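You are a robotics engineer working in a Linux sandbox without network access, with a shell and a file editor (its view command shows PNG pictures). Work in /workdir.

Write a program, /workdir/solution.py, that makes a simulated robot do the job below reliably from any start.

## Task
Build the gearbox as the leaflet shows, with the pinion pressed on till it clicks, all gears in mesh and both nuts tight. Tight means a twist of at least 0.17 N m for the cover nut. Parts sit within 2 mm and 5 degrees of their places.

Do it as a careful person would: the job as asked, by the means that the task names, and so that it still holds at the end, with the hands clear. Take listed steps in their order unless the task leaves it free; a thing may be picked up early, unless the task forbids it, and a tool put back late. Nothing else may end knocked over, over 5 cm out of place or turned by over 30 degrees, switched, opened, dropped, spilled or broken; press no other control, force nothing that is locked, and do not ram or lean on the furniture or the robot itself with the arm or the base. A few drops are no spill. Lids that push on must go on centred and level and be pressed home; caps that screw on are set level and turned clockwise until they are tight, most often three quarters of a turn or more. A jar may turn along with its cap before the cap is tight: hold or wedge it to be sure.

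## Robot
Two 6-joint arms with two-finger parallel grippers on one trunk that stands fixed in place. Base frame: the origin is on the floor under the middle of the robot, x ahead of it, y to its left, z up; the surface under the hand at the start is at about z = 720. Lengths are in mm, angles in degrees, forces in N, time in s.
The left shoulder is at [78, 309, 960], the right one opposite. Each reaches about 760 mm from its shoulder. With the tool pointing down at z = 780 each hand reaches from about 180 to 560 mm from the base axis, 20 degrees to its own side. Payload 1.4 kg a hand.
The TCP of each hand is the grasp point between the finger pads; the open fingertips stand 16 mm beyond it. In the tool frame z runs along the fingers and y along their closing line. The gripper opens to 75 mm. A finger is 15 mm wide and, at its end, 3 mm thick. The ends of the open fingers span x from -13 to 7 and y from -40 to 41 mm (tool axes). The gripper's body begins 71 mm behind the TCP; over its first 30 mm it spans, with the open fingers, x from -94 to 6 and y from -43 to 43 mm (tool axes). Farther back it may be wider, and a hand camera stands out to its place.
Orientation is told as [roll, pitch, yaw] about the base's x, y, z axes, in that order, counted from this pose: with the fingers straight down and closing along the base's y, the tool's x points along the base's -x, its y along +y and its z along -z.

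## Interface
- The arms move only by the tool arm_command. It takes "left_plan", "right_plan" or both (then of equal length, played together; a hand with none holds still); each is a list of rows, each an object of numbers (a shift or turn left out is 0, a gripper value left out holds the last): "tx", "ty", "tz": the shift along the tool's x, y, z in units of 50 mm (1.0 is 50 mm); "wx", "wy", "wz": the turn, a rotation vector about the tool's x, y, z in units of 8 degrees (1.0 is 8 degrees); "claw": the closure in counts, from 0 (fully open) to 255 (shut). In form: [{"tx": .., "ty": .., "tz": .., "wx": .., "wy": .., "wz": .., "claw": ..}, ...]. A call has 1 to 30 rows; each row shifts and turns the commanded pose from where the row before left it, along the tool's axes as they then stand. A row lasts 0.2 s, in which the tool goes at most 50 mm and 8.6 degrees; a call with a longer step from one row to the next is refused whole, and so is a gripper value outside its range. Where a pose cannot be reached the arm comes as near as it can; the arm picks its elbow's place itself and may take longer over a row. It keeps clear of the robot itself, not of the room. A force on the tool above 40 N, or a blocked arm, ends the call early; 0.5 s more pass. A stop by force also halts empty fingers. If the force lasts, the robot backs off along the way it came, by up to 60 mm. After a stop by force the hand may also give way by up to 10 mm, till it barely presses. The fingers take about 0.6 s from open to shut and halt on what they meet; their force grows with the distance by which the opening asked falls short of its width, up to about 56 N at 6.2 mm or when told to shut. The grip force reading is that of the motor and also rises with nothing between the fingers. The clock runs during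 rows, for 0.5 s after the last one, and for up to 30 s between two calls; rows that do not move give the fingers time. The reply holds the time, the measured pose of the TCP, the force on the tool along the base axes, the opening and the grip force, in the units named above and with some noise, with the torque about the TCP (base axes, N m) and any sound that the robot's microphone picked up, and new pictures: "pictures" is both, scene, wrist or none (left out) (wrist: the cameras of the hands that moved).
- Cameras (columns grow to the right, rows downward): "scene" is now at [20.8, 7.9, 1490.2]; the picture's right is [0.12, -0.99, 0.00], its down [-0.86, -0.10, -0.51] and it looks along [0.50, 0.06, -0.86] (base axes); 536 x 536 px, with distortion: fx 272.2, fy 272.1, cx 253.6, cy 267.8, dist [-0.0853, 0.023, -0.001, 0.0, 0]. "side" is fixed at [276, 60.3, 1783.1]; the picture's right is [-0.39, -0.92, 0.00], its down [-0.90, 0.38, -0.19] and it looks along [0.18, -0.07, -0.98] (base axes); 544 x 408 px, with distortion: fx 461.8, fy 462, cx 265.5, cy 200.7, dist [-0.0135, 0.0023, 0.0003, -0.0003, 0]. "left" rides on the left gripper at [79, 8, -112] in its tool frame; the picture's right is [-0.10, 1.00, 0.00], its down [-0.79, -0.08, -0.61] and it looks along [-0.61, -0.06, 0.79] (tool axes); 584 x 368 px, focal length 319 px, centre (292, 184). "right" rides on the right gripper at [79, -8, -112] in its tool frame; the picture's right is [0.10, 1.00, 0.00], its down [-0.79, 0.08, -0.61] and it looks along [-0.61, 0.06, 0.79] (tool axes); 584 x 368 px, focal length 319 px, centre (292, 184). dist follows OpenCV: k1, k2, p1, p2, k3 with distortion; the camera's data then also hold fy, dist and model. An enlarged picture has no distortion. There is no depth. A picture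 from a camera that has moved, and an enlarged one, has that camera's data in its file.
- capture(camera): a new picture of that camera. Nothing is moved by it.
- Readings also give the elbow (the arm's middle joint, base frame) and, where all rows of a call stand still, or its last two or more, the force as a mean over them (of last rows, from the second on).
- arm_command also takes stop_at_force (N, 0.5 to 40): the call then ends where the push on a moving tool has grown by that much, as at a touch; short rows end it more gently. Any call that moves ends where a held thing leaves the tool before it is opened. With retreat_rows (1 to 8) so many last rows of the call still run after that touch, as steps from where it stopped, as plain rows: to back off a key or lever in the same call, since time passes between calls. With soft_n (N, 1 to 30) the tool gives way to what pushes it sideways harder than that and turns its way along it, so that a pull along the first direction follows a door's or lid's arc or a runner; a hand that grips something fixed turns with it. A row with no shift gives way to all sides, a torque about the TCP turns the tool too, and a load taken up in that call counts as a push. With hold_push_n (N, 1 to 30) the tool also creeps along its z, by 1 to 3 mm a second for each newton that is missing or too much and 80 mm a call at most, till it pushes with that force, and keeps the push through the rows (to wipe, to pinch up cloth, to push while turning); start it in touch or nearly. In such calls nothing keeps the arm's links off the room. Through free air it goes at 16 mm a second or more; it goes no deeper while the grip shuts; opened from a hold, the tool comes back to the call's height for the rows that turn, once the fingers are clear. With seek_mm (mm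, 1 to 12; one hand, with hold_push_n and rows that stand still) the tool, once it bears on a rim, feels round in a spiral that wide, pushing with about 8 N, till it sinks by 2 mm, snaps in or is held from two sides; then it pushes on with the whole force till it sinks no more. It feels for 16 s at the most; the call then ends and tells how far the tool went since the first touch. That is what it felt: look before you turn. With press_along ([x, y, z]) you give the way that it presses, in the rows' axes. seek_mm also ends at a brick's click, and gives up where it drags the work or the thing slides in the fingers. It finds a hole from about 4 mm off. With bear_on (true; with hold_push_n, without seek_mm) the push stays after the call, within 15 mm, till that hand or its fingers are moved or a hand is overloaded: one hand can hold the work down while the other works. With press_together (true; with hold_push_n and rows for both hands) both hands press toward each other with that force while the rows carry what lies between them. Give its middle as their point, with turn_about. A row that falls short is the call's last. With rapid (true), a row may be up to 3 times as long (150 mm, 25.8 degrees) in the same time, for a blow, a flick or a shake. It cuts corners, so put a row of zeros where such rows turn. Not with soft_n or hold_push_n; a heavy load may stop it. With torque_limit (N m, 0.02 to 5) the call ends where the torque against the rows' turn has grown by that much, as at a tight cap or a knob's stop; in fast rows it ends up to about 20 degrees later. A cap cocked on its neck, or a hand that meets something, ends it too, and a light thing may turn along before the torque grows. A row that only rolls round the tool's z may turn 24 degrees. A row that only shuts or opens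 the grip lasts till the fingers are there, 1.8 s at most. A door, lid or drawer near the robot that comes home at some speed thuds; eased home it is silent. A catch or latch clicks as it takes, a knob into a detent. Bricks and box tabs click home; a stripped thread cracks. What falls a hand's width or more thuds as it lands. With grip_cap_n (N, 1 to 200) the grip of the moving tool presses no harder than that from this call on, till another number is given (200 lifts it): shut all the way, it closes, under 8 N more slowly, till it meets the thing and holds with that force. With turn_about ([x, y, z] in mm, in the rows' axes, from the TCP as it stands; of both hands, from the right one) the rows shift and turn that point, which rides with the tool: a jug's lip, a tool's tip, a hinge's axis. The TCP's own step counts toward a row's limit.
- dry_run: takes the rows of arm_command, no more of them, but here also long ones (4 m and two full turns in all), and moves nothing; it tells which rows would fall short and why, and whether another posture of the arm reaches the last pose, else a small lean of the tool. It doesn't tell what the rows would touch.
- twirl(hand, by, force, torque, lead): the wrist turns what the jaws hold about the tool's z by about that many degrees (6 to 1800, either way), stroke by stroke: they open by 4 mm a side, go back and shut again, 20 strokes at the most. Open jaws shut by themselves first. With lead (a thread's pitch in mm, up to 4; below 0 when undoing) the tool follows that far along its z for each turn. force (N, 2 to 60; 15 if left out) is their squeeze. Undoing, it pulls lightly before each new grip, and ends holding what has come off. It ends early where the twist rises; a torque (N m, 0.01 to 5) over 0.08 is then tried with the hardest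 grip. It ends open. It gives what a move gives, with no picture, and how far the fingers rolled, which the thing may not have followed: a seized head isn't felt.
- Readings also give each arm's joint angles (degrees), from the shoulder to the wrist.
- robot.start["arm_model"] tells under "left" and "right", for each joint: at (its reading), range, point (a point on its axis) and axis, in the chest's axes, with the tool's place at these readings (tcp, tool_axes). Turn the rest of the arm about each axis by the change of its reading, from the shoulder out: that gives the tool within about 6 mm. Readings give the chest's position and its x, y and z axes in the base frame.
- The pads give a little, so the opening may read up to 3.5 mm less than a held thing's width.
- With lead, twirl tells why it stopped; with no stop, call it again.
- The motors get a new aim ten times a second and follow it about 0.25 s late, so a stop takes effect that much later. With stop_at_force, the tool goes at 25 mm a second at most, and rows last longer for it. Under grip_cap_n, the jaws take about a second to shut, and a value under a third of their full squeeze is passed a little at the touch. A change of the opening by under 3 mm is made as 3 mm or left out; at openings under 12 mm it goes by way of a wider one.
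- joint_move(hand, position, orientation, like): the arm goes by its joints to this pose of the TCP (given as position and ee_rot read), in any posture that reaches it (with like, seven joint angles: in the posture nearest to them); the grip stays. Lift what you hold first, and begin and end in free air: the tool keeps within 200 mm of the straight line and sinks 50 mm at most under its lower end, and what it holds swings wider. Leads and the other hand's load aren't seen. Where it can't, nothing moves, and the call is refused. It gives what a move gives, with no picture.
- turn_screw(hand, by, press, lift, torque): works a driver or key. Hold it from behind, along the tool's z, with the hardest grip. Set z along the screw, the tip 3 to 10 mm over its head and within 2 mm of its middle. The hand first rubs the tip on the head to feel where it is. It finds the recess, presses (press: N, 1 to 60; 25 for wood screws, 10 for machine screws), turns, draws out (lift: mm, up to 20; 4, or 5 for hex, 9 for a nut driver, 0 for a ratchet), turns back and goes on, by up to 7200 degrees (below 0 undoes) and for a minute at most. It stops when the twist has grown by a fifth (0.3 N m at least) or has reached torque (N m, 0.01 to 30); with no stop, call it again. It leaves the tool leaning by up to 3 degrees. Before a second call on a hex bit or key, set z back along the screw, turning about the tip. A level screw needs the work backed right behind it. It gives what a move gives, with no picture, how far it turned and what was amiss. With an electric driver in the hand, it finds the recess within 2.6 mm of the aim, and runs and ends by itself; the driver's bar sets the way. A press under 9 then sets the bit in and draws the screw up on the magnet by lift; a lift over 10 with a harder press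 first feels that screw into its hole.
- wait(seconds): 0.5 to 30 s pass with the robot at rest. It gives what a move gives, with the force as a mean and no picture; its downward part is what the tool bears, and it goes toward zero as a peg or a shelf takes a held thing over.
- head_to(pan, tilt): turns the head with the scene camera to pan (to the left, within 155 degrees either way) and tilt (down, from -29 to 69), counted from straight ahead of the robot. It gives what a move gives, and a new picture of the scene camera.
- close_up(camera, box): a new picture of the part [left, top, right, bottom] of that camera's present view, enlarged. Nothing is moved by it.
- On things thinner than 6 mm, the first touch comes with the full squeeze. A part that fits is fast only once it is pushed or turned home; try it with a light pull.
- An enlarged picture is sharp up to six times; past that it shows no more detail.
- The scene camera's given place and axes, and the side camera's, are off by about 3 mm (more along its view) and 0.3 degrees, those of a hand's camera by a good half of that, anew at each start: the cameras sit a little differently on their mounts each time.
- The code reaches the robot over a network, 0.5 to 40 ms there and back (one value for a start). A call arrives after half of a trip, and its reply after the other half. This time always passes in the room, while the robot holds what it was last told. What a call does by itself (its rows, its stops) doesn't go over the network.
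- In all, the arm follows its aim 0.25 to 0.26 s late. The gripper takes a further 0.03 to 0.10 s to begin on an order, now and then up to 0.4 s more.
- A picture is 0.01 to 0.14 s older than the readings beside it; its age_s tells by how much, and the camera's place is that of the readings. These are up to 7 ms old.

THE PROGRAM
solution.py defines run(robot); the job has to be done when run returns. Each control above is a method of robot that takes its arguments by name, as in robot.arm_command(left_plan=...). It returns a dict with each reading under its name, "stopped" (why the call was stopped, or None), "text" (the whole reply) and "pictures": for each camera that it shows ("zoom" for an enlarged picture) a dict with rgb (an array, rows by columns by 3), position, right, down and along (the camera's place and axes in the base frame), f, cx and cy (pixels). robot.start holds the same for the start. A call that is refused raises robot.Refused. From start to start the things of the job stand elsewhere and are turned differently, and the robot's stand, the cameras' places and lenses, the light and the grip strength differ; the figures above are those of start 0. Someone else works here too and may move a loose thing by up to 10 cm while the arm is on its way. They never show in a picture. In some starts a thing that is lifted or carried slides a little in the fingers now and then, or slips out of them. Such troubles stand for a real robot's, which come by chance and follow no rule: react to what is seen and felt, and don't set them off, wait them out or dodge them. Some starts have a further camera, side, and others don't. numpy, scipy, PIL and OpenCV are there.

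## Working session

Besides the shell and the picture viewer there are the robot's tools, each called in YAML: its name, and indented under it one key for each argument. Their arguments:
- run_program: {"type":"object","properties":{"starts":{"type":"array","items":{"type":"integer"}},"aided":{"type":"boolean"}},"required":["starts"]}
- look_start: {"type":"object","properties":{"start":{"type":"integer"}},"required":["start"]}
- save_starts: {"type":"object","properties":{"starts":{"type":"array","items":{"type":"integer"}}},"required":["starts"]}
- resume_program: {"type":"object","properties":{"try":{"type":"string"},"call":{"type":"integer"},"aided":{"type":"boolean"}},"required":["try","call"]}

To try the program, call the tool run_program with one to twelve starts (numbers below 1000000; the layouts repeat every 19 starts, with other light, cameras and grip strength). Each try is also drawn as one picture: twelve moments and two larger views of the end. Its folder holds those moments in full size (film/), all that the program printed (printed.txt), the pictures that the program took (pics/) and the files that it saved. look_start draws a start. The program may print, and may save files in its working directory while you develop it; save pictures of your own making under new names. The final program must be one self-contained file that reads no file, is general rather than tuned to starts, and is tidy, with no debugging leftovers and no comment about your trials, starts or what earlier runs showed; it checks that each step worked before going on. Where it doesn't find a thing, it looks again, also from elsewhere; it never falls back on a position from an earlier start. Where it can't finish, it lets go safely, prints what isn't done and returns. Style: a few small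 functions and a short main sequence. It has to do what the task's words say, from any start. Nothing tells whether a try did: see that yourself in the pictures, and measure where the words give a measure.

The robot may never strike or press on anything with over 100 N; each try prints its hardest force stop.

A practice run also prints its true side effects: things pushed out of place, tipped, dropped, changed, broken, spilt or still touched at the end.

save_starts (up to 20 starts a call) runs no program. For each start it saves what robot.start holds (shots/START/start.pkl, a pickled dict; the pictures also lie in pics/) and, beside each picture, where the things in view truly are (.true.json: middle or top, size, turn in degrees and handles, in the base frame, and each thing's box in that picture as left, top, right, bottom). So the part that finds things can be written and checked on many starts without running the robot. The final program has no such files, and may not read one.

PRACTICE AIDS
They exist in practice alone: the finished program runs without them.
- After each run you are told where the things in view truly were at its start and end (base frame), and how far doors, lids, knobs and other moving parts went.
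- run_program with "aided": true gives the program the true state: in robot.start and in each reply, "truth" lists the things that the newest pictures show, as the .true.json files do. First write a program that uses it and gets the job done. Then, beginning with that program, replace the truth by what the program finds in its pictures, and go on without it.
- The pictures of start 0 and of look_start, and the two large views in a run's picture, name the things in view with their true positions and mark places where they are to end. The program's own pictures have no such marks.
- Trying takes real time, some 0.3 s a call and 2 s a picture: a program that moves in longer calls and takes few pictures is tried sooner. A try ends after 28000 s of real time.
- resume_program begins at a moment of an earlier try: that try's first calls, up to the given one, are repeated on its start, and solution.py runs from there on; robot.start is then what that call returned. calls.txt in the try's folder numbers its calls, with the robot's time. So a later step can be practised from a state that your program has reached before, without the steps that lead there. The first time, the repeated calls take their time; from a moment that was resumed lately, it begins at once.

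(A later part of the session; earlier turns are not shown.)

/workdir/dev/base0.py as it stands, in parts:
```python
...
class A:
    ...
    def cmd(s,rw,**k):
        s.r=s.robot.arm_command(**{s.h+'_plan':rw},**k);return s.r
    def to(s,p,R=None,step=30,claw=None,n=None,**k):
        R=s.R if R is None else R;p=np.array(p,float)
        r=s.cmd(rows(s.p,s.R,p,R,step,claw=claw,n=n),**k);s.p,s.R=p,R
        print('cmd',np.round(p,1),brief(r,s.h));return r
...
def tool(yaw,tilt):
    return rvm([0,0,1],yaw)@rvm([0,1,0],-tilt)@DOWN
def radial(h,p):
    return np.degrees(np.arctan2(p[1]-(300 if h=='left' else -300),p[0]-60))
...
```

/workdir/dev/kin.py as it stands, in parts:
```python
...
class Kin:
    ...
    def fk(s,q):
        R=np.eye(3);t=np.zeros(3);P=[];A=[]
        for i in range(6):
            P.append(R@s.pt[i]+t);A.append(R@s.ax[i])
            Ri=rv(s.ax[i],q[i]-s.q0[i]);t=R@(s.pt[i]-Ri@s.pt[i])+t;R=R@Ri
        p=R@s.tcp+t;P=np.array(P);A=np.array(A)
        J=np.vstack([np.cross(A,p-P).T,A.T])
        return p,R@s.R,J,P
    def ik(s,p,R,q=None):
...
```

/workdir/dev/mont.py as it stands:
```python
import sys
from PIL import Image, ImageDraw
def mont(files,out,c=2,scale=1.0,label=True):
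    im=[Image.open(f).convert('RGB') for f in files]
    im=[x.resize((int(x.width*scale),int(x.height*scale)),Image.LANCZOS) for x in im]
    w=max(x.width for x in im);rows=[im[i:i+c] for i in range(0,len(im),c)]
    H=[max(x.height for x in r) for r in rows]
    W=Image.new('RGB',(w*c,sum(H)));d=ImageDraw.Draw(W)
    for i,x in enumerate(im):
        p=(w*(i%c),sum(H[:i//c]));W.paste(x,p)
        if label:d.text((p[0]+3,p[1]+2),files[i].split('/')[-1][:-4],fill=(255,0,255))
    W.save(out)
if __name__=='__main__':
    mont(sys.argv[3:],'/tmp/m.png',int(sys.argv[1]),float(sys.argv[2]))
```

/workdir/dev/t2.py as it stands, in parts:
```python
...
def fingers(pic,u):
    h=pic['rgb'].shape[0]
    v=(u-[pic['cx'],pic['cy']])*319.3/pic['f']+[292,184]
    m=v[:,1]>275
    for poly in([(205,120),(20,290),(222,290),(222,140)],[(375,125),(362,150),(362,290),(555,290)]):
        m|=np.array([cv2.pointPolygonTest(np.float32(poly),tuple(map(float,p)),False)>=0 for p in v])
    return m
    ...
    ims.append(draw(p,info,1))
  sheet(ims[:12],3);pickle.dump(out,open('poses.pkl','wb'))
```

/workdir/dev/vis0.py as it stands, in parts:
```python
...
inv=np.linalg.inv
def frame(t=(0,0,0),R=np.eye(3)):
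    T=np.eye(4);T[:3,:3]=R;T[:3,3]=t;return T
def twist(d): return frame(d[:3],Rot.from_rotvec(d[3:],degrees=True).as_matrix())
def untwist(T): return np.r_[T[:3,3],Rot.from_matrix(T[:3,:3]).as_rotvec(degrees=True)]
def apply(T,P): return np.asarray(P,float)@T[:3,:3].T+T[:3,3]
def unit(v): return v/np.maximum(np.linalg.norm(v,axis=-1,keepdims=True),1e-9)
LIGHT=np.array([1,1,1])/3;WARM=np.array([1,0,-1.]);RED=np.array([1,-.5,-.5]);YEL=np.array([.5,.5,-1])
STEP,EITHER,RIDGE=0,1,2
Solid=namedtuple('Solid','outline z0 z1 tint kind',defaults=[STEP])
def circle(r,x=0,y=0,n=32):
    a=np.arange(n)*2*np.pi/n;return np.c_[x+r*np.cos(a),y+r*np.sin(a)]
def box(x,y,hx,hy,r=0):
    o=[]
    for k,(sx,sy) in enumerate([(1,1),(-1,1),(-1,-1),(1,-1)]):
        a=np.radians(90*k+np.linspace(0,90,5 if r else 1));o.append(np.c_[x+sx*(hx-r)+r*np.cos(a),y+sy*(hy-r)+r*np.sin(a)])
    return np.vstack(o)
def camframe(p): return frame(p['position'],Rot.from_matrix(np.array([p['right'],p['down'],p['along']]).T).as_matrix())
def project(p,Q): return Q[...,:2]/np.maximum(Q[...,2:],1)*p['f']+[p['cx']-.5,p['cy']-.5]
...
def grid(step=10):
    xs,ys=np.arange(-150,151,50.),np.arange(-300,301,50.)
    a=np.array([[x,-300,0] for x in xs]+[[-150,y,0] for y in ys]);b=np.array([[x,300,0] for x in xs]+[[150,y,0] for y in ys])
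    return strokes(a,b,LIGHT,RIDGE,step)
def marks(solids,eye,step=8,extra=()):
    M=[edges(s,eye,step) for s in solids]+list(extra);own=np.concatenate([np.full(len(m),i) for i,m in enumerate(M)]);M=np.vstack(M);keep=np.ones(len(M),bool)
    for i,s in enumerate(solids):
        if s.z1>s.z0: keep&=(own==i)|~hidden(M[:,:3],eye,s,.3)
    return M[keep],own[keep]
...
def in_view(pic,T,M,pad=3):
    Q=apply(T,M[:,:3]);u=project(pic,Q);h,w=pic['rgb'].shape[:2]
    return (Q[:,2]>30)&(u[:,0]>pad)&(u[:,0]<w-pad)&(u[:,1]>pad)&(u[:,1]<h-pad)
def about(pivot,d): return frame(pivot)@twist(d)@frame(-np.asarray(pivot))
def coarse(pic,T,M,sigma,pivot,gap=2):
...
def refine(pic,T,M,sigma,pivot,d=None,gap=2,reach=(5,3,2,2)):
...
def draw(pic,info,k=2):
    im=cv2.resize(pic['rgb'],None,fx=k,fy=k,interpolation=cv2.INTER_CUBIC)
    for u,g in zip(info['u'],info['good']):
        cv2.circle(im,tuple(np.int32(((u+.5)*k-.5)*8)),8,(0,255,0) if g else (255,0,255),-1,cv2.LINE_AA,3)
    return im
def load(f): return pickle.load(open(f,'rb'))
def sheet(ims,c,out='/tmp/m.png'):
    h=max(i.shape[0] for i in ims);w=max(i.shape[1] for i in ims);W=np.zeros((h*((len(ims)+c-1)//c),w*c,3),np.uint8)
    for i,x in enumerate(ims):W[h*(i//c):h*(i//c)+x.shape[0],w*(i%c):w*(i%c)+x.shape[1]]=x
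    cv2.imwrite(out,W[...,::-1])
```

View /tmp/m.png

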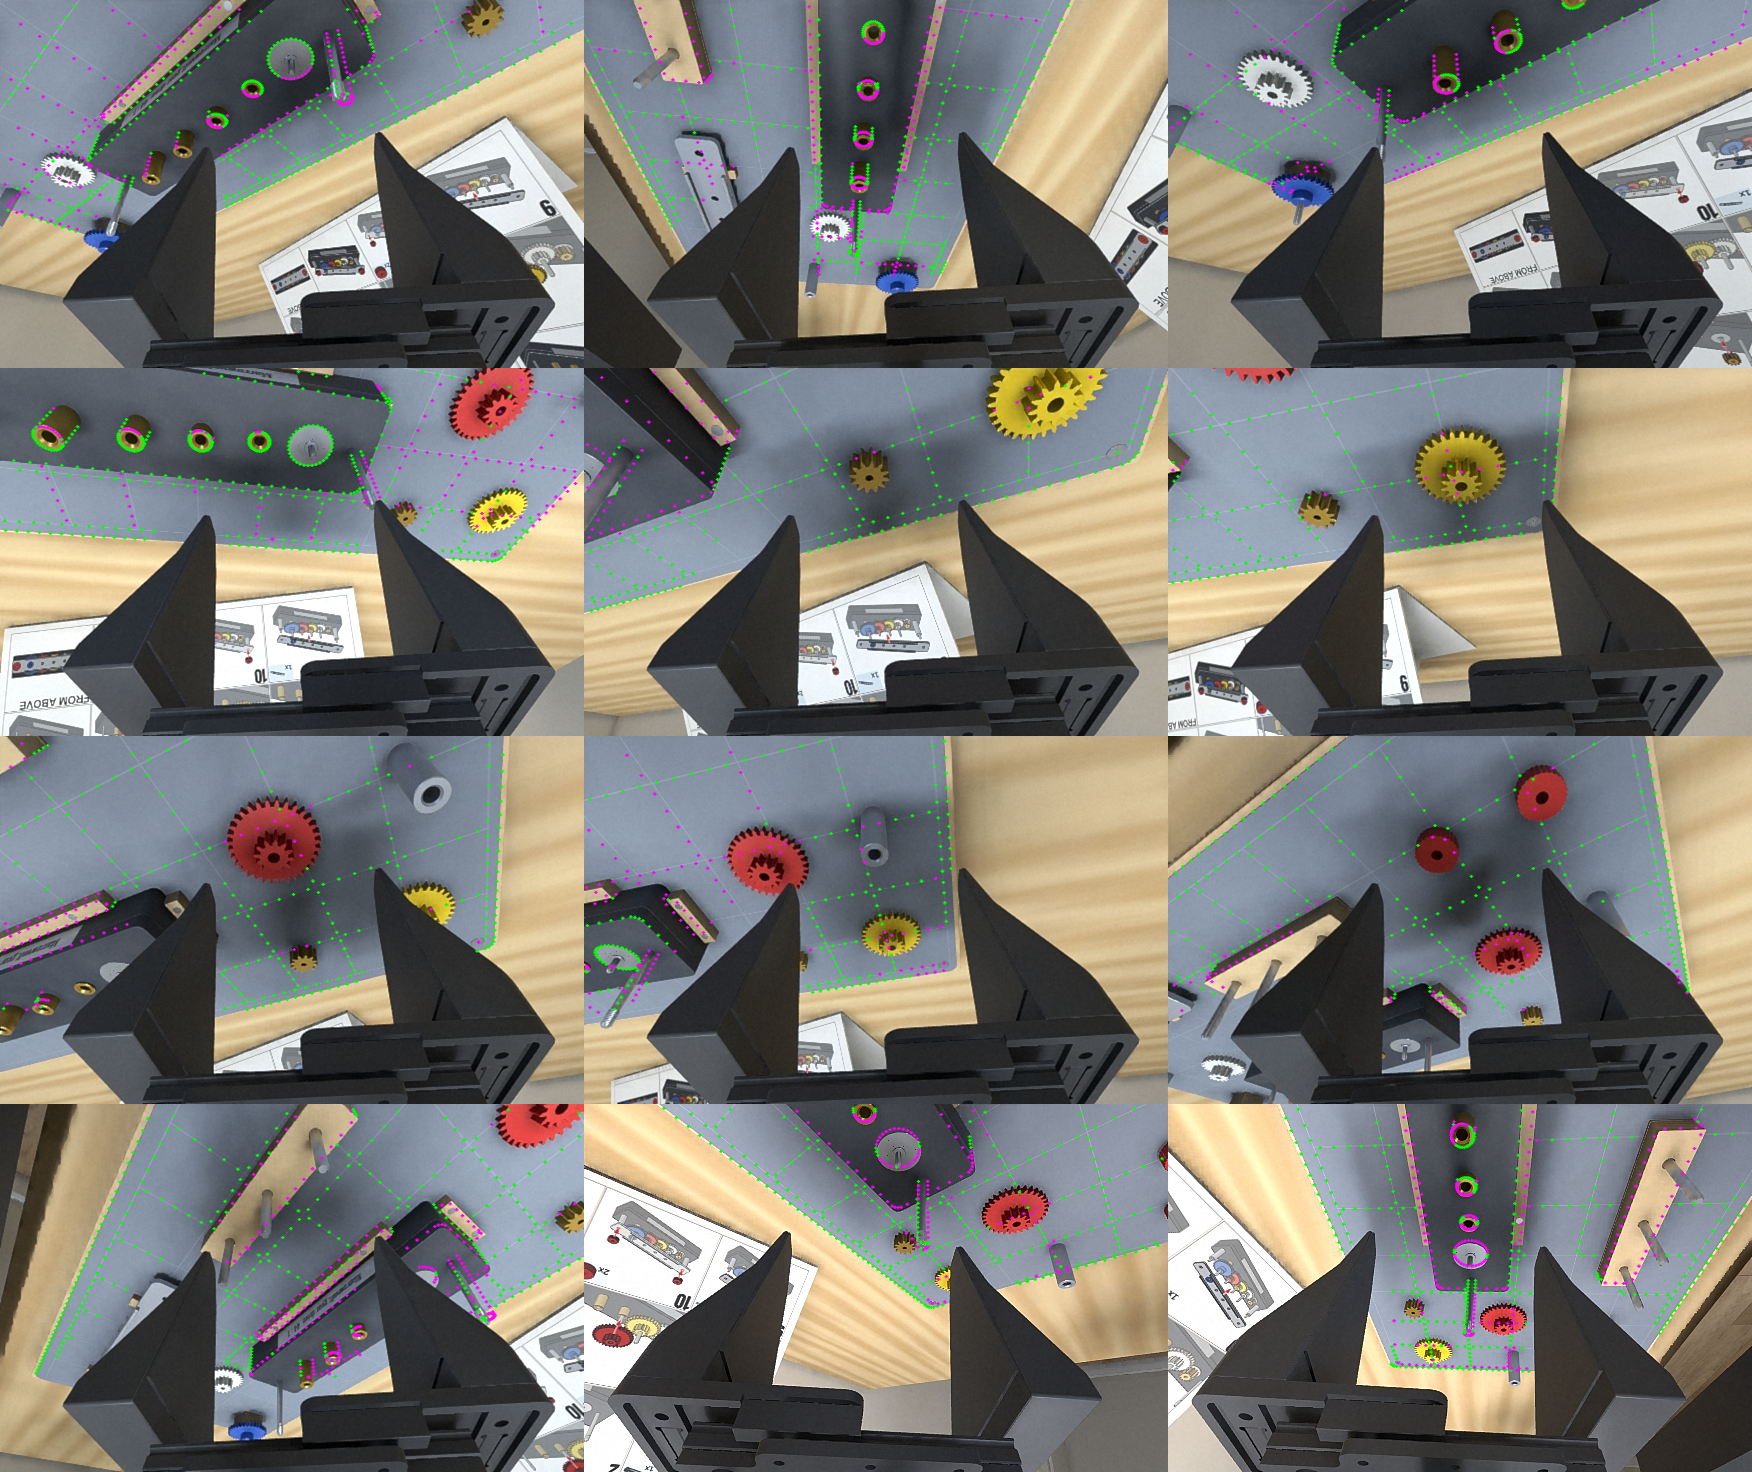

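```bash
cd /workdir/dev; cat > t4.py <<'E'
from t2 import *
poses=load('poses.pkl')
def gear(n,x,y,ph=0):
    return circle(.75*n,x,y)
# name:[x,y,hx,hy,r(corner or None=round),z0,z1,tint,kind]
P=dict(mat=[0,0,306*0+161,306,8,0,0,-WARM,0],hous=[40,0,31,112,6,0,30,-LIGHT,0],bf=[4.5,0,4,81,0,0,8,WARM,0],bb=[75.5,0,4,81,0,0,8,WARM,0],
 bl=[40,116.5,23,4,0,0,10,WARM,0],br=[40,-116.5,23,4,0,0,10,WARM,0],rack=[-85,55,13,65,0,0,16,WARM,0],disc=[40,72,13,13,None,30.3,30.3,LIGHT,0],
 b1=[40,42,6,6,None,30,32,WARM,0],b2=[40,10.5,6,6,None,30,39,WARM,0],b3=[40,-22.5,6,6,None,30,46,WARM,0],b4=[40,-57,6,6,None,30,54,WARM,0],
 sl=[40,98,3,3,None,30,86,LIGHT,1],sr=[40,-102,3,3,None,30,86,LIGHT,1],blk=[100,-255,14,14,0,0,16,WARM,0],
 cover=[-95,-175,17,112,6,7,11,LIGHT,0],ring=[-95,-232,9,9,None,11.1,11.1,-WARM,0])
for i,y in enumerate((98,42,10.5,-22.5,-57,-102)):P['ch%d'%i]=[-95,-175+y,3.3,3.3,None,11.1,11.1,-LIGHT,0]
for n,x,y,r,z,rb,t in(('nut1',-95,195,12,12,3,RED),('nut2',-95,255,12,12,3,RED),('pl',-5,262,7,41,3.3,LIGHT),('pr',-5,-262,7,41,3.3,LIGHT)):
    P[n]=[x,y,r,r,None,0,z,t,0];P[n+'h']=[x,y,rb,rb,None,z,z,-LIGHT,0]
for n,x,y,z,rb in(('pin',105,170,12,2),('wh',15,-175,17,3.2),('ye',95,255,17,3.2),('re',10,190,17,3.2)):P[n+'h']=[x,y,rb,rb,None,z,z,-LIGHT,0]
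P['bluehub']=[100,-255,8,8,None,24,33,-WARM,0]
def solid(v): return Solid(circle(v[2],v[0],v[1]) if v[4] is None else box(*v[:5]),v[5],v[6],v[7],v[8])
occ=[Solid(circle(r,x,y),z0,z1,LIGHT) for r,x,y,z0,z1 in((22.5,15,-175,0,7),(24,95,255,0,7),(25.5,10,190,0,7),(10.5,105,170,0,11.8),(27,100,-255,18,24))]
pics=[]
for f,T in poses.items():
    p=load(f);pics.append([p,T,None]);z=f.replace('/w','/z').replace('_left','_zoom').replace('_right','_zoom')
    if 'z19' not in z:pics.append([load(z),T,len(pics)-1])
for i in range(1,13):
    p=load(f'../runs/004_start12/s{i}_zoom.pkl');pics.append([p,inv(camframe(p))@B,'s'])
names=list(P)
def getM(p,T,k):
    M,own=marks([solid(P[n]) for n in names]+occ,inv(T)[:3,3],5,[grid()]);ok=in_view(p,T,M)
    if k!='s':ok[ok]&=~fingers(p,project(p,apply(T,M[ok,:3])))
    ok&=(own<len(names))|(M[:,9]==RIDGE)
    return M[ok],own[ok]
for it in range(7):
    rows={n:[] for n in names}
    for e in pics:
        p,T,k=e
        if isinstance(k,int):T=pics[k][1]
        M,own=getM(p,T,k)
        if not isinstance(k,int):
            g=(M[:,9]==RIDGE)|((own<7)&(it>3));sig=np.array([3,3,3,1,1,1.]) if k!='s' else np.array([5,5,2,.2,.2,.4]);piv=M[g,:3].mean(0)
            if it==0:T=T@about(piv,coarse(p,T,M[g],sig/2,piv))
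            T,_=refine(p,T,M[g],sig,piv);e[1]=T
        K=int((6 if it<2 else 3 if it<4 else 2)*(2 if isinstance(k,int) else 1))
        _,I=refine(p,T,M,np.full(6,1e-5),np.zeros(3),reach=(K,))
        for i,n in enumerate(names):
            m=own==i;v=P[n];o=unit(np.c_[M[m,4],-M[m,3]]);g=I['J'][m,:3];side=np.abs(M[m,5])>0;o[side]=unit(M[m,:2][side]-v[:2])
            A=np.c_[g,g[:,0]*o[:,0],g[:,1]*o[:,1]];A[side,2]=0
            if v[4] is None:A[:,3]+=A[:,4];A[:,4]=0
            rows[n].append(np.c_[A,I['off'][m],I['w0'][m]])
    for n in names:
        A=np.vstack(rows[n]);s=np.zeros(5)
        for sc in(3,2,1,1,.7):
            w=A[:,6]/(1+((A[:,5]-A[:,:5]@s)/sc)**2)**2;s=np.linalg.solve((A[:,:5].T*w)@A[:,:5]+np.eye(5)*.5,(A[:,:5].T*w)@A[:,5])
        v=P[n];v[0]+=s[0];v[1]+=s[1];v[2]+=s[3];v[3]+=s[4]
        if v[5]==v[6]:v[5]+=s[2]
        v[6]+=s[2]
        if it==6:print(n,np.array([v[0],v[1],v[2],v[3],v[6]]),int((w>.3).sum()),len(w))
ims=[]
for i in(2,22,8,9,32,34,42,43):
    p,T,k=pics[i]
    if isinstance(k,int):T=pics[k][1]
    M,own=getM(p,T,k);ims.append(draw(p,refine(p,T,M,np.full(6,1e-5),np.zeros(3),reach=(2,))[1],1))
sheet(ims,3)
pickle.dump({f:[e[1] for e in pics if e[2] is None][i] for i,f in enumerate(poses)},open('poses2.pkl','wb'))
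E
time python3 t4.py
```

```text
mat [  0.3    0.01 161.05 305.99  -0.45] 2460 2474
hous [ 40.34  -0.06  30.95 111.96  33.58] 1760 1907
bf [ 3.47  0.01  4.78 80.72  9.55] 687 806
bb [76.9  -0.06  5.4  81.94  8.5 ] 91 91
bl [ 40.35 116.19  22.43   6.42   9.55] 146 159
br [  40.34 -114.84   22.49    7.87    9.74] 162 190
rack [-84.71  54.74  13.21  64.71  17.34] 452 601
disc [40.3  71.83 13.09 13.   34.22] 424 449
b1 [40.29 41.51  6.33  6.   35.47] 458 520
b2 [40.35  9.66  6.3   6.   42.47] 463 608
b3 [ 40.41 -23.77   6.29   6.    49.42] 500 642
b4 [ 40.48 -58.63   6.24   6.    56.37] 376 496
sl [40.28 96.79  2.69  3.   86.21] 414 960
sr [  39.7  -100.61    1.12    3.     85.69] 243 742
blk [ 100.13 -255.08   14.62   14.78   16.  ] 14 17
cover [ -95.34 -175.17   17.7   111.98   11.13] 290 557
ring [ -94.67 -233.62    8.82    9.     12.35] 82 82
ch0 [-94.71 -78.01   3.39   3.3   11.9 ] 156 160
ch1 [ -94.74 -133.39    3.5     3.3    12.02] 236 256
ch2 [ -94.71 -165.32    3.48    3.3    11.9 ] 234 256
ch3 [ -94.7  -198.73    3.47    3.3    11.85] 151 164
ch4 [ -94.98 -233.29    2.36    3.3    10.57] 0 0
ch5 [ -94.18 -274.59    3.44    3.3    10.43] 0 0
nut1 [-94.67 194.9   11.8   12.    11.58] 244 276
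nut1h [-94.67 194.93   3.     3.    11.83] 202 208
nut2 [-94.68 254.97  11.79  12.    11.67] 133 150
nut2h [-94.65 255.02   3.08   3.    11.76] 125 128
pl [ -4.33 261.98   7.04   7.    40.35] 244 563
plh [ -4.54 261.97   3.18   3.3   39.95] 0 0
pr [  -4.61 -262.07    6.97    7.     40.6 ] 183 430
prh [  -4.59 -262.03    3.21    3.3    39.97] 0 0
pinh [105.41 169.92   1.92   2.    11.73] 446 458
whh [  15.35 -175.02    3.      3.2    16.88] 391 416
yeh [ 95.37 254.98   3.04   3.2   16.92] 253 265
reh [ 10.33 189.86   2.97   3.2   16.86] 424 454
bluehub [ 100.12 -254.93    8.86    8.     33.52] 83 282/workdir/dev/vis0.py:84: RuntimeWarning: invalid value encountered in divide
  score=(score-score.mean())/score.std()-.02*((D/sigma)**2).sum(1)

real	0m14.148s
user	0m16.551s
sys	0m0.171s
```

```bash
cd /workdir/dev; python3 - <<'E'
import re
s=open('t4.py').read()
s=s.replace("hous=[40,0,31,112,6,0,30","hous=[40,0,31,112,6,0,33.7").replace("bf=[4.5,0,4,81,0,0,8","bf=[3.3,0,5,80.7,0,0,10").replace("bb=[75.5,0,4,81,0,0,8","bb=[76.7,0,5,80.7,0,0,10")
s=s.replace("40,116.5,23,4","40,117.7,22.4,5").replace("40,-116.5,23,4","40,-117.7,22.4,5").replace("13,65,0,0,16","13,65,0,0,18").replace("30.3,30.3","34.3,34.3")
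s=s.replace("b1=[40,42,6,6,None,30,32,WARM,0],b2=[40,10.5,6,6,None,30,39,WARM,0],b3=[40,-22.5,6,6,None,30,46,WARM,0],b4=[40,-57,6,6,None,30,54,WARM,0]","b1=[40,41.6,6.3,6,None,34,35.6,WARM,0],b2=[40,9.7,6.3,6,None,34,42.6,WARM,0],b3=[40,-23.7,6.3,6,None,34,49.6,WARM,0],b4=[40,-58.6,6.3,6,None,34,56.6,WARM,0],sp=[40,72,2,2,None,36,44,LIGHT,1],boss=[40,72,4,2,None,34,35.5,LIGHT,1]")
s=s.replace("sl=[40,98,3,3,None,30,86","sl=[40,97,3,3,None,34,85").replace("sr=[40,-102,3,3,None,30,86","sr=[40,-98,3,3,None,34,85").replace("(98,42,10.5,-22.5,-57,-102)","(97,41.6,9.7,-23.7,-58.6,-98)").replace("11.1","12.0").replace("6,7,11,","6,7,12,").replace("-95,-232,9","-95,-233.6,9")
s=s.replace("rb,rb,None,z,z,-LIGHT,0]\nfor n,x,y,z,rb","rb,rb,None,z+.5,z+.5,-LIGHT,0]\nfor n,x,y,z,rb").replace("8,8,None,24,33","9,9,None,24,34")
s=s.replace("[grid()]","[grid()+np.r_[-.33,0,.15,np.zeros(7)]]").replace("if s.z1>s.z0","if s.z1>s.z0")
s=s.replace("        v=P[n];v[0]+=s[0]","        v=P[n]\n        if n in('pl','pr','nut1','nut2','cover','sl','sr','sp'):s[2]=0\n        v[0]+=s[0]")
s=s.replace("poses=load('poses.pkl')","poses=load('poses2.pkl')").replace("for i in(2,22,8,9,32,34,42,43)","for i in(1,3,5,7,21,23,25,34,42)")
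open('t4.py','w').write(s)
E
python3 t4.py 2>&1 | grep -v Warn
```

```text
  score=(score-score.mean())/score.std()-.02*((D/sigma)**2).sum(1)
mat [ -0.03   0.01 161.05 305.99  -0.29] 2459 2472
hous [ 40.01  -0.06  30.95 111.97  33.73] 1752 1893
bf [ 3.14  0.01  4.78 80.72  9.7 ] 685 806
bb [76.82 -0.04  5.12 81.82  8.78] 91 91
bl [ 40.04 115.63  22.48   6.98   9.73] 152 163
br [  40.02 -113.45   22.51    9.26    9.91] 161 188
rack [-85.05  54.75  13.21  64.71  17.49] 448 601
disc [39.97 71.83 13.09 13.   34.37] 422 442
b1 [39.96 41.52  6.34  6.   35.61] 437 489
b2 [40.02  9.66  6.3   6.   42.61] 451 578
b3 [ 40.08 -23.76   6.29   6.    49.57] 492 612
b4 [ 40.14 -58.63   6.25   6.    56.52] 359 473
sp [39.97 71.8   2.09  2.   44.  ] 213 522
boss [39.69 72.01  2.59  2.   33.42] 0 0
sl [39.96 96.79  2.66  3.   85.  ] 417 940
sr [ 40.03 -99.05   2.69   3.    85.  ] 308 708
blk [  99.79 -255.02   14.6    14.79   16.  ] 16 20
cover [ -95.12 -175.     17.03  111.88   12.  ] 240 549
ring [ -95.   -233.62    8.82    9.     12.51] 82 82
ch0 [-95.04 -78.01   3.39   3.3   12.05] 156 160
ch1 [ -95.07 -133.4     3.5     3.3    12.17] 236 256
ch2 [ -95.04 -165.32    3.48    3.3    12.05] 235 256
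ch3 [ -95.01 -198.74    3.47    3.3    11.97] 152 164
ch4 [ -94.89 -233.73    3.3     3.3    12.05] 83 84
ch5 [ -95.09 -273.93    3.43    3.3    12.31] 64 64
nut1 [-95.  194.9  11.8  12.   12. ] 244 275
nut1h [-95.   194.93   3.     3.    11.98] 202 208
nut2 [-95.01 254.98  11.79  12.    12.  ] 134 150
nut2h [-94.97 255.02   3.08   3.    11.9 ] 125 128
pl [ -4.66 261.98   7.03   7.    41.  ] 253 563
plh [ -4.87 261.96   3.15   3.3   40.07] 0 0
pr [  -4.94 -262.08    6.97    7.     41.  ] 188 430
prh [  -4.92 -262.02    3.16    3.3    40.1 ] 0 0
pinh [105.07 169.92   1.93   2.    11.88] 446 458
whh [  15.02 -175.02    3.      3.2    17.03] 391 416
yeh [ 95.04 254.98   3.04   3.2   17.07] 252 264
reh [ 10.   189.86   2.97   3.2   17.02] 424 454
bluehub [  99.8  -254.94    8.87    9.     33.67] 84 282
```

View /tmp/m.png

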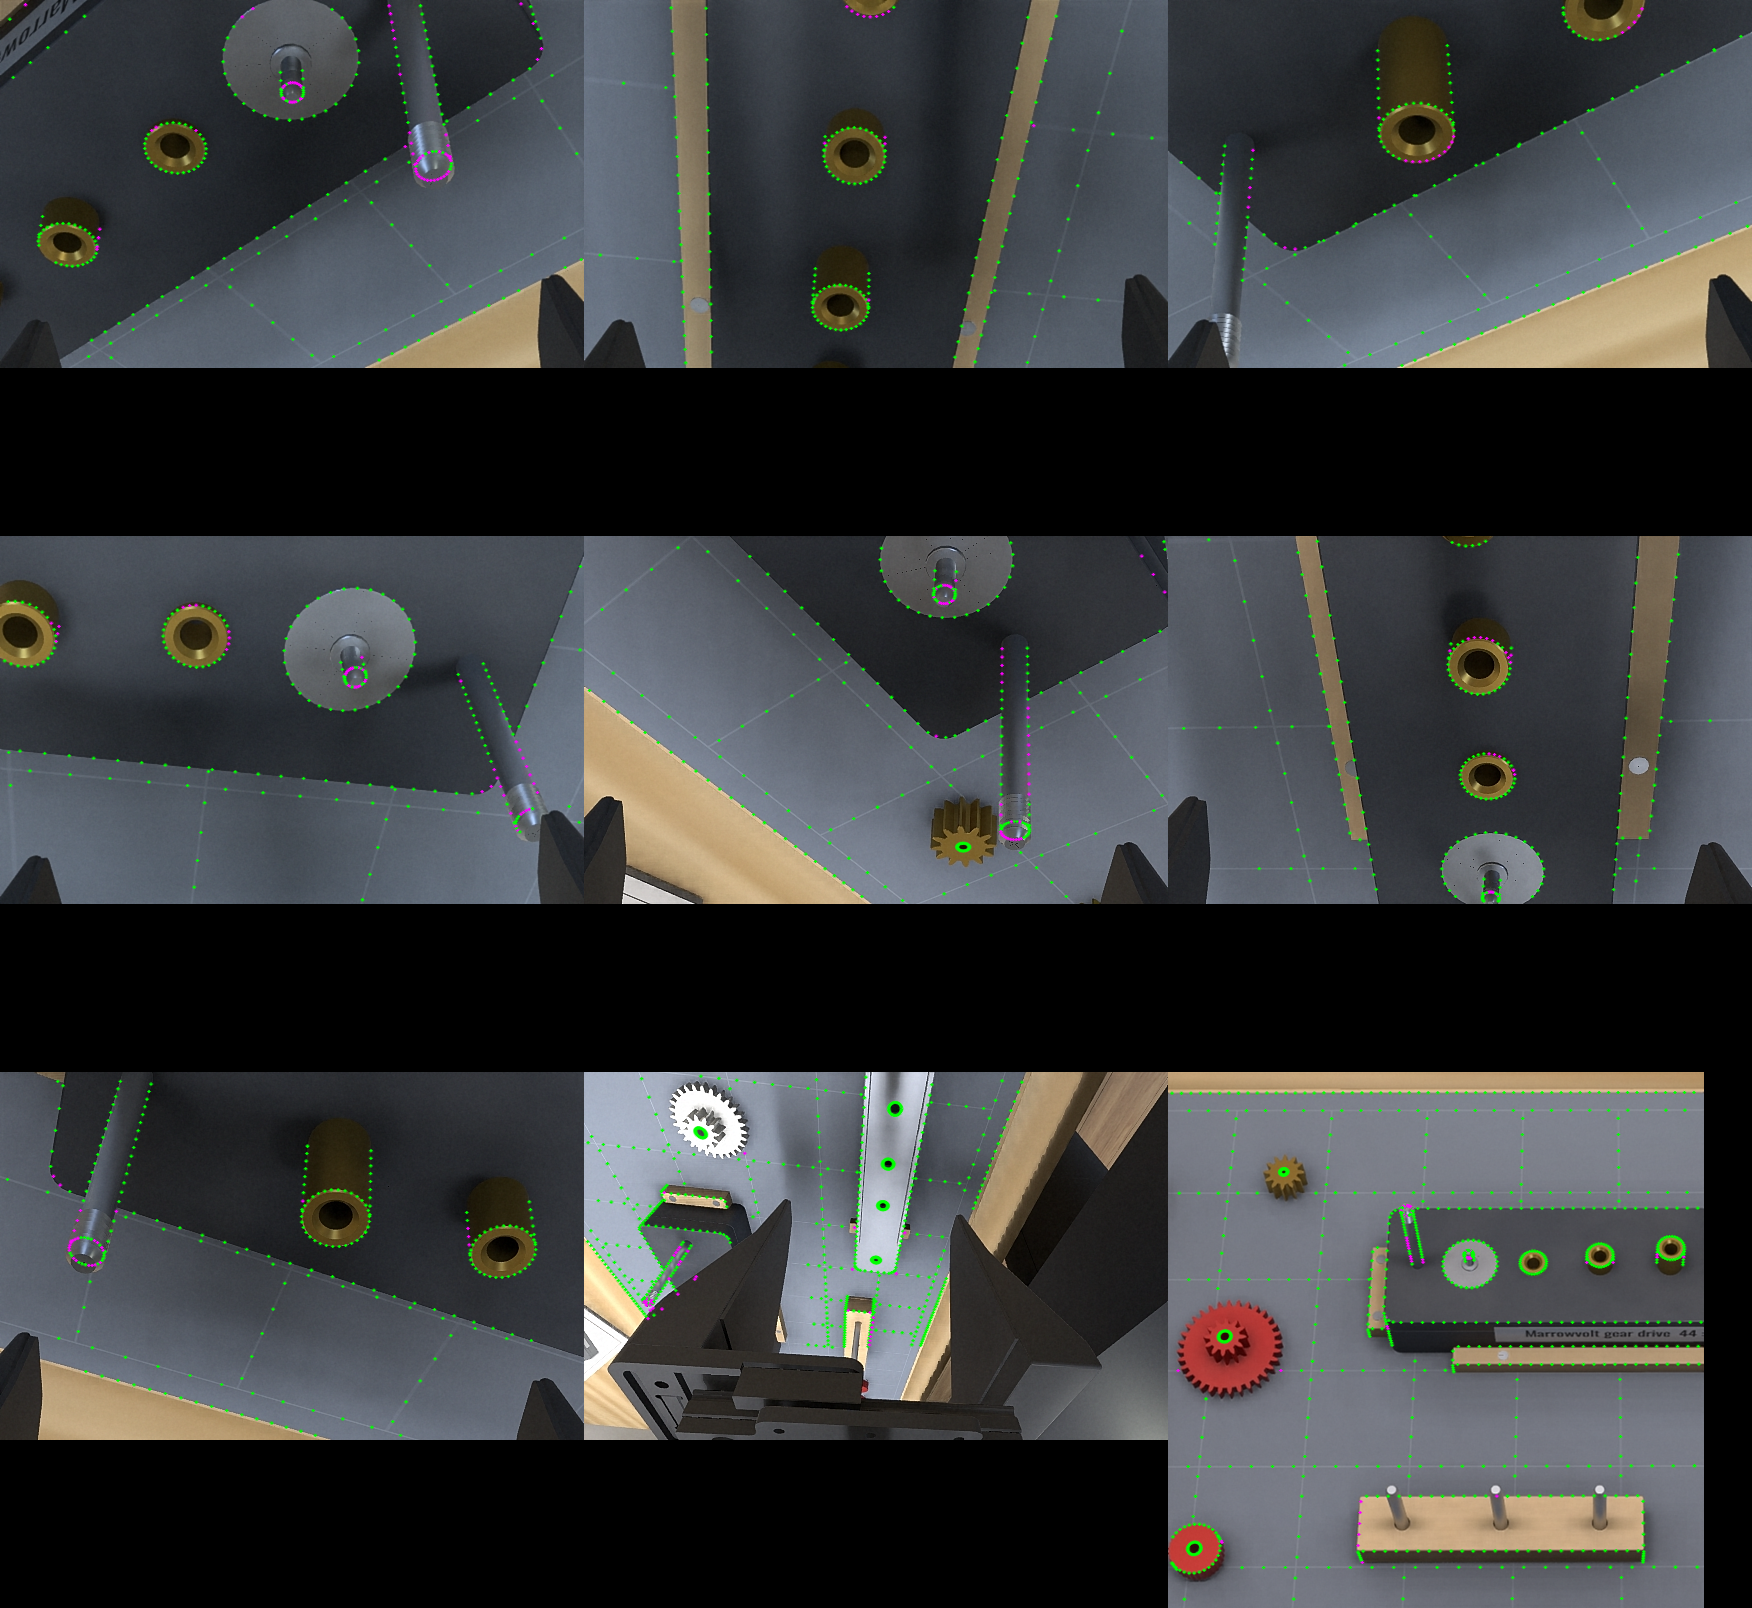

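```bash
cd /workdir/dev
cat > t5.py <<'E'
from vis0 import *
from kin import Kin
from scipy.optimize import least_squares
np.set_printoptions(precision=2,suppress=True,linewidth=160)
st=load('../shots/12/start.pkl');B=frame([357,-10,740]);poses=load('poses2.pkl')
for h in('left','right'):
    k=Kin(st,h);mount=load(f'mount_{h}.pkl');D=[]
    for f,T in poses.items():
        if h not in f:continue
        rd=camframe(load(f))@inv(mount);q,e=k.ik(rd[:3,3],rd[:3,:3],[0,30,100,40,90,0]);tr=B@inv(T)@inv(mount)
        q2,e=k.ik(tr[:3,3],tr[:3,:3],q);print(q,q2-q);D.append((q,tr))
    def res(x,mode):
        o=[]
        for q,tr in D:
            p,R,J,P=k.fk(q);dq=x[:6].copy()
            if mode>0: dq[1:4]+=x[6:9]*J[2,1:4]/300
            p,R,_,_=k.fk(q+dq);T=frame(p,R)
            if mode>1:T=T@twist(np.r_[x[9:12],0,0,0])
            e=untwist(inv(T)@tr);o.append(e*[1,1,1,4,4,4])
        return np.r_[np.ravel(o),x*.1]
    for mode in(0,1,2):
        s=least_squares(res,np.zeros(12),args=(mode,));print(h,mode,s.x,(s.fun[:-12].reshape(-1,6)/[1,1,1,4,4,4]).std(0))
E
python3 t5.py
```

```text
[36.56 27.65 97.74 34.86 89.66  0.37] [-0.96  2.63 -2.87  3.62  1.35  2.62]
[ 43.58  45.14  67.29  59.29  84.09 -38.07] [-1.03  3.02 -4.04  4.48  1.68  2.61]
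[49.37 44.87 71.35 41.13 98.04 18.77] [-1.27  3.01 -3.71  4.31  1.05  2.22]
[36.5  38.86 80.07 54.69 97.68 47.81] [-0.74  3.02 -3.72  3.99  1.48  2.54]
[ 19.47  35.54 100.82  24.03  90.31   0.21] [-0.24  2.95 -3.98  4.37  1.3   3.05]
[  8.42  30.27 109.64  21.06  90.21  -0.01] [ 0.08  3.   -3.92  4.34  1.29  3.41]
[ 21.    25.96 116.    28.32  90.07   0.12] [-0.71  2.9  -3.43  3.82  1.43  2.99]
[  9.68  17.13 123.    30.    90.08  -0.22] [-0.04  3.09 -3.23  3.32  1.19  3.25]
[ 28.83   7.72 140.55  22.3   89.84  -0.29] [-1.53  3.01 -2.33  2.43  1.27  2.09]
[ 49.96  20.27 112.25  37.21  89.83   0.1 ] [-1.63  2.22 -1.88  3.    1.41  1.97]
left 0 [-0.8   2.7  -3.07  3.65  1.34  2.69  0.    0.    0.    0.    0.    0.  ] [1.8  3.95 1.5  0.16 0.18 0.15]
left 1 [-0.8   3.72 -3.9   3.63  1.34  2.69  0.8  -1.05  0.05  0.    0.    0.  ] [1.77 3.92 1.13 0.16 0.25 0.16]
left 2 [-0.86  2.19 -3.51  4.78  1.33  2.62  0.11  0.15 -1.49  0.97 -0.75  6.31] [1.49 3.98 1.03 0.16 0.17 0.16]
[45.92 41.68 73.94 43.85 89.74  0.44] [ 1.07  0.16 -0.03 -1.01  2.8   0.2 ]
[ 42.22  41.92  73.4   56.39  84.01 -37.76] [ 1.53 -0.27  0.66 -1.48  2.75  0.57]
[33.49 29.73 94.9  42.07 94.64 19.31] [ 1.41 -0.12  0.11 -1.    2.63  0.33]
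[ 20.6   23.77 113.77  33.1   90.37   0.72] [ 1.52 -0.51  0.42 -1.14  2.52  0.61]
[  5.07  22.91 113.58  18.97  90.26   0.06] [ 1.29 -0.8   0.54 -0.97  2.25  0.33]
[  5.19  15.02 123.47  31.51  90.12  -0.04] [ 1.21 -0.77  0.47 -1.11  2.1   0.49]
[ 29.63   2.81 137.5   30.24  89.79  -0.04] [ 1.66 -0.6   0.21 -0.95  2.57  0.95]
[ 32.67   2.59 137.6   34.23  81.95 -55.98] [ 1.86 -1.09  0.8  -1.24  2.56  1.27]
[40.51 28.51 96.91 29.74 89.6   0.04] [ 1.18 -0.2   0.27 -1.06  2.81  0.18]
right 0 [ 1.29 -0.32  0.33 -1.14  2.48  0.44  0.    0.    0.    0.    0.    0.  ] [0.57 1.62 1.46 0.25 0.18 0.15]
right 1 [ 1.29 -1.67  1.41 -1.17  2.48  0.44 -1.06  1.27 -0.97  0.    0.    0.  ] [0.45 1.64 0.72 0.24 0.09 0.15]
right 2 [ 0.93 -1.11  1.41 -2.21  2.42  0.08 -0.69  0.07  0.25 -3.18  2.25 -3.86] [0.54 1.11 0.49 0.23 0.06 0.15]
```

```bash
cd /workdir; cat dev/base0.py > solution.py; cat >> solution.py <<'E'
import sys;sys.path.insert(0,'/workdir/dev')
from kin import Kin
def run(robot):
    t0=time.time()
    L=A(robot,'left');R=A(robot,'right')
    L.to([250,430,970],tool(20,0))
    p=robot.start['truth'];B=np.array([t['centre'] for t in p if t['name']=='grey work board'][0])*[1,1,0]
    k=Kin(robot.start,'right');p=B+[40,-58,850];Rr=tool(radial('right',p),22)
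    R.to(R.p,Rr);R.to(p+[0,0,40],Rr);R.to(p,Rr)
    q0,_=k.ik(p,Rr,[30,40,70,40,90,0]);log=[]
    def goq(qs,tag):
        rw=[]
        for q in qs:
            p,Rr,_,_=k.fk(q);rw+=rows(R.p,R.R,p,Rr,n=1);R.p,R.R=p,Rr
        r=R.cmd(rw,pictures='wrist');log.append((tag,q,r))
    amp=np.array([.8,1.4,1.4,1.4,1.4,1.4])
    for s in list(np.arange(0,1,.1))+list(np.arange(1,-1,-.1))+list(np.arange(-1,.5,.1)):
        goq([q0+s*amp]*2,'stair')
    rng=np.random.default_rng(0)
    for n in(12,20):
      for i in range(6):
        q=q0+rng.normal(size=6)*.3
        goq([q+amp*(1-j/n)*(-1)**j for j in range(n)]+[q],'shake%d'%n)
    pickle.dump(log,open('log.pkl','wb'))
    print(time.time()-t0)
E
```

```text
(no output)
```

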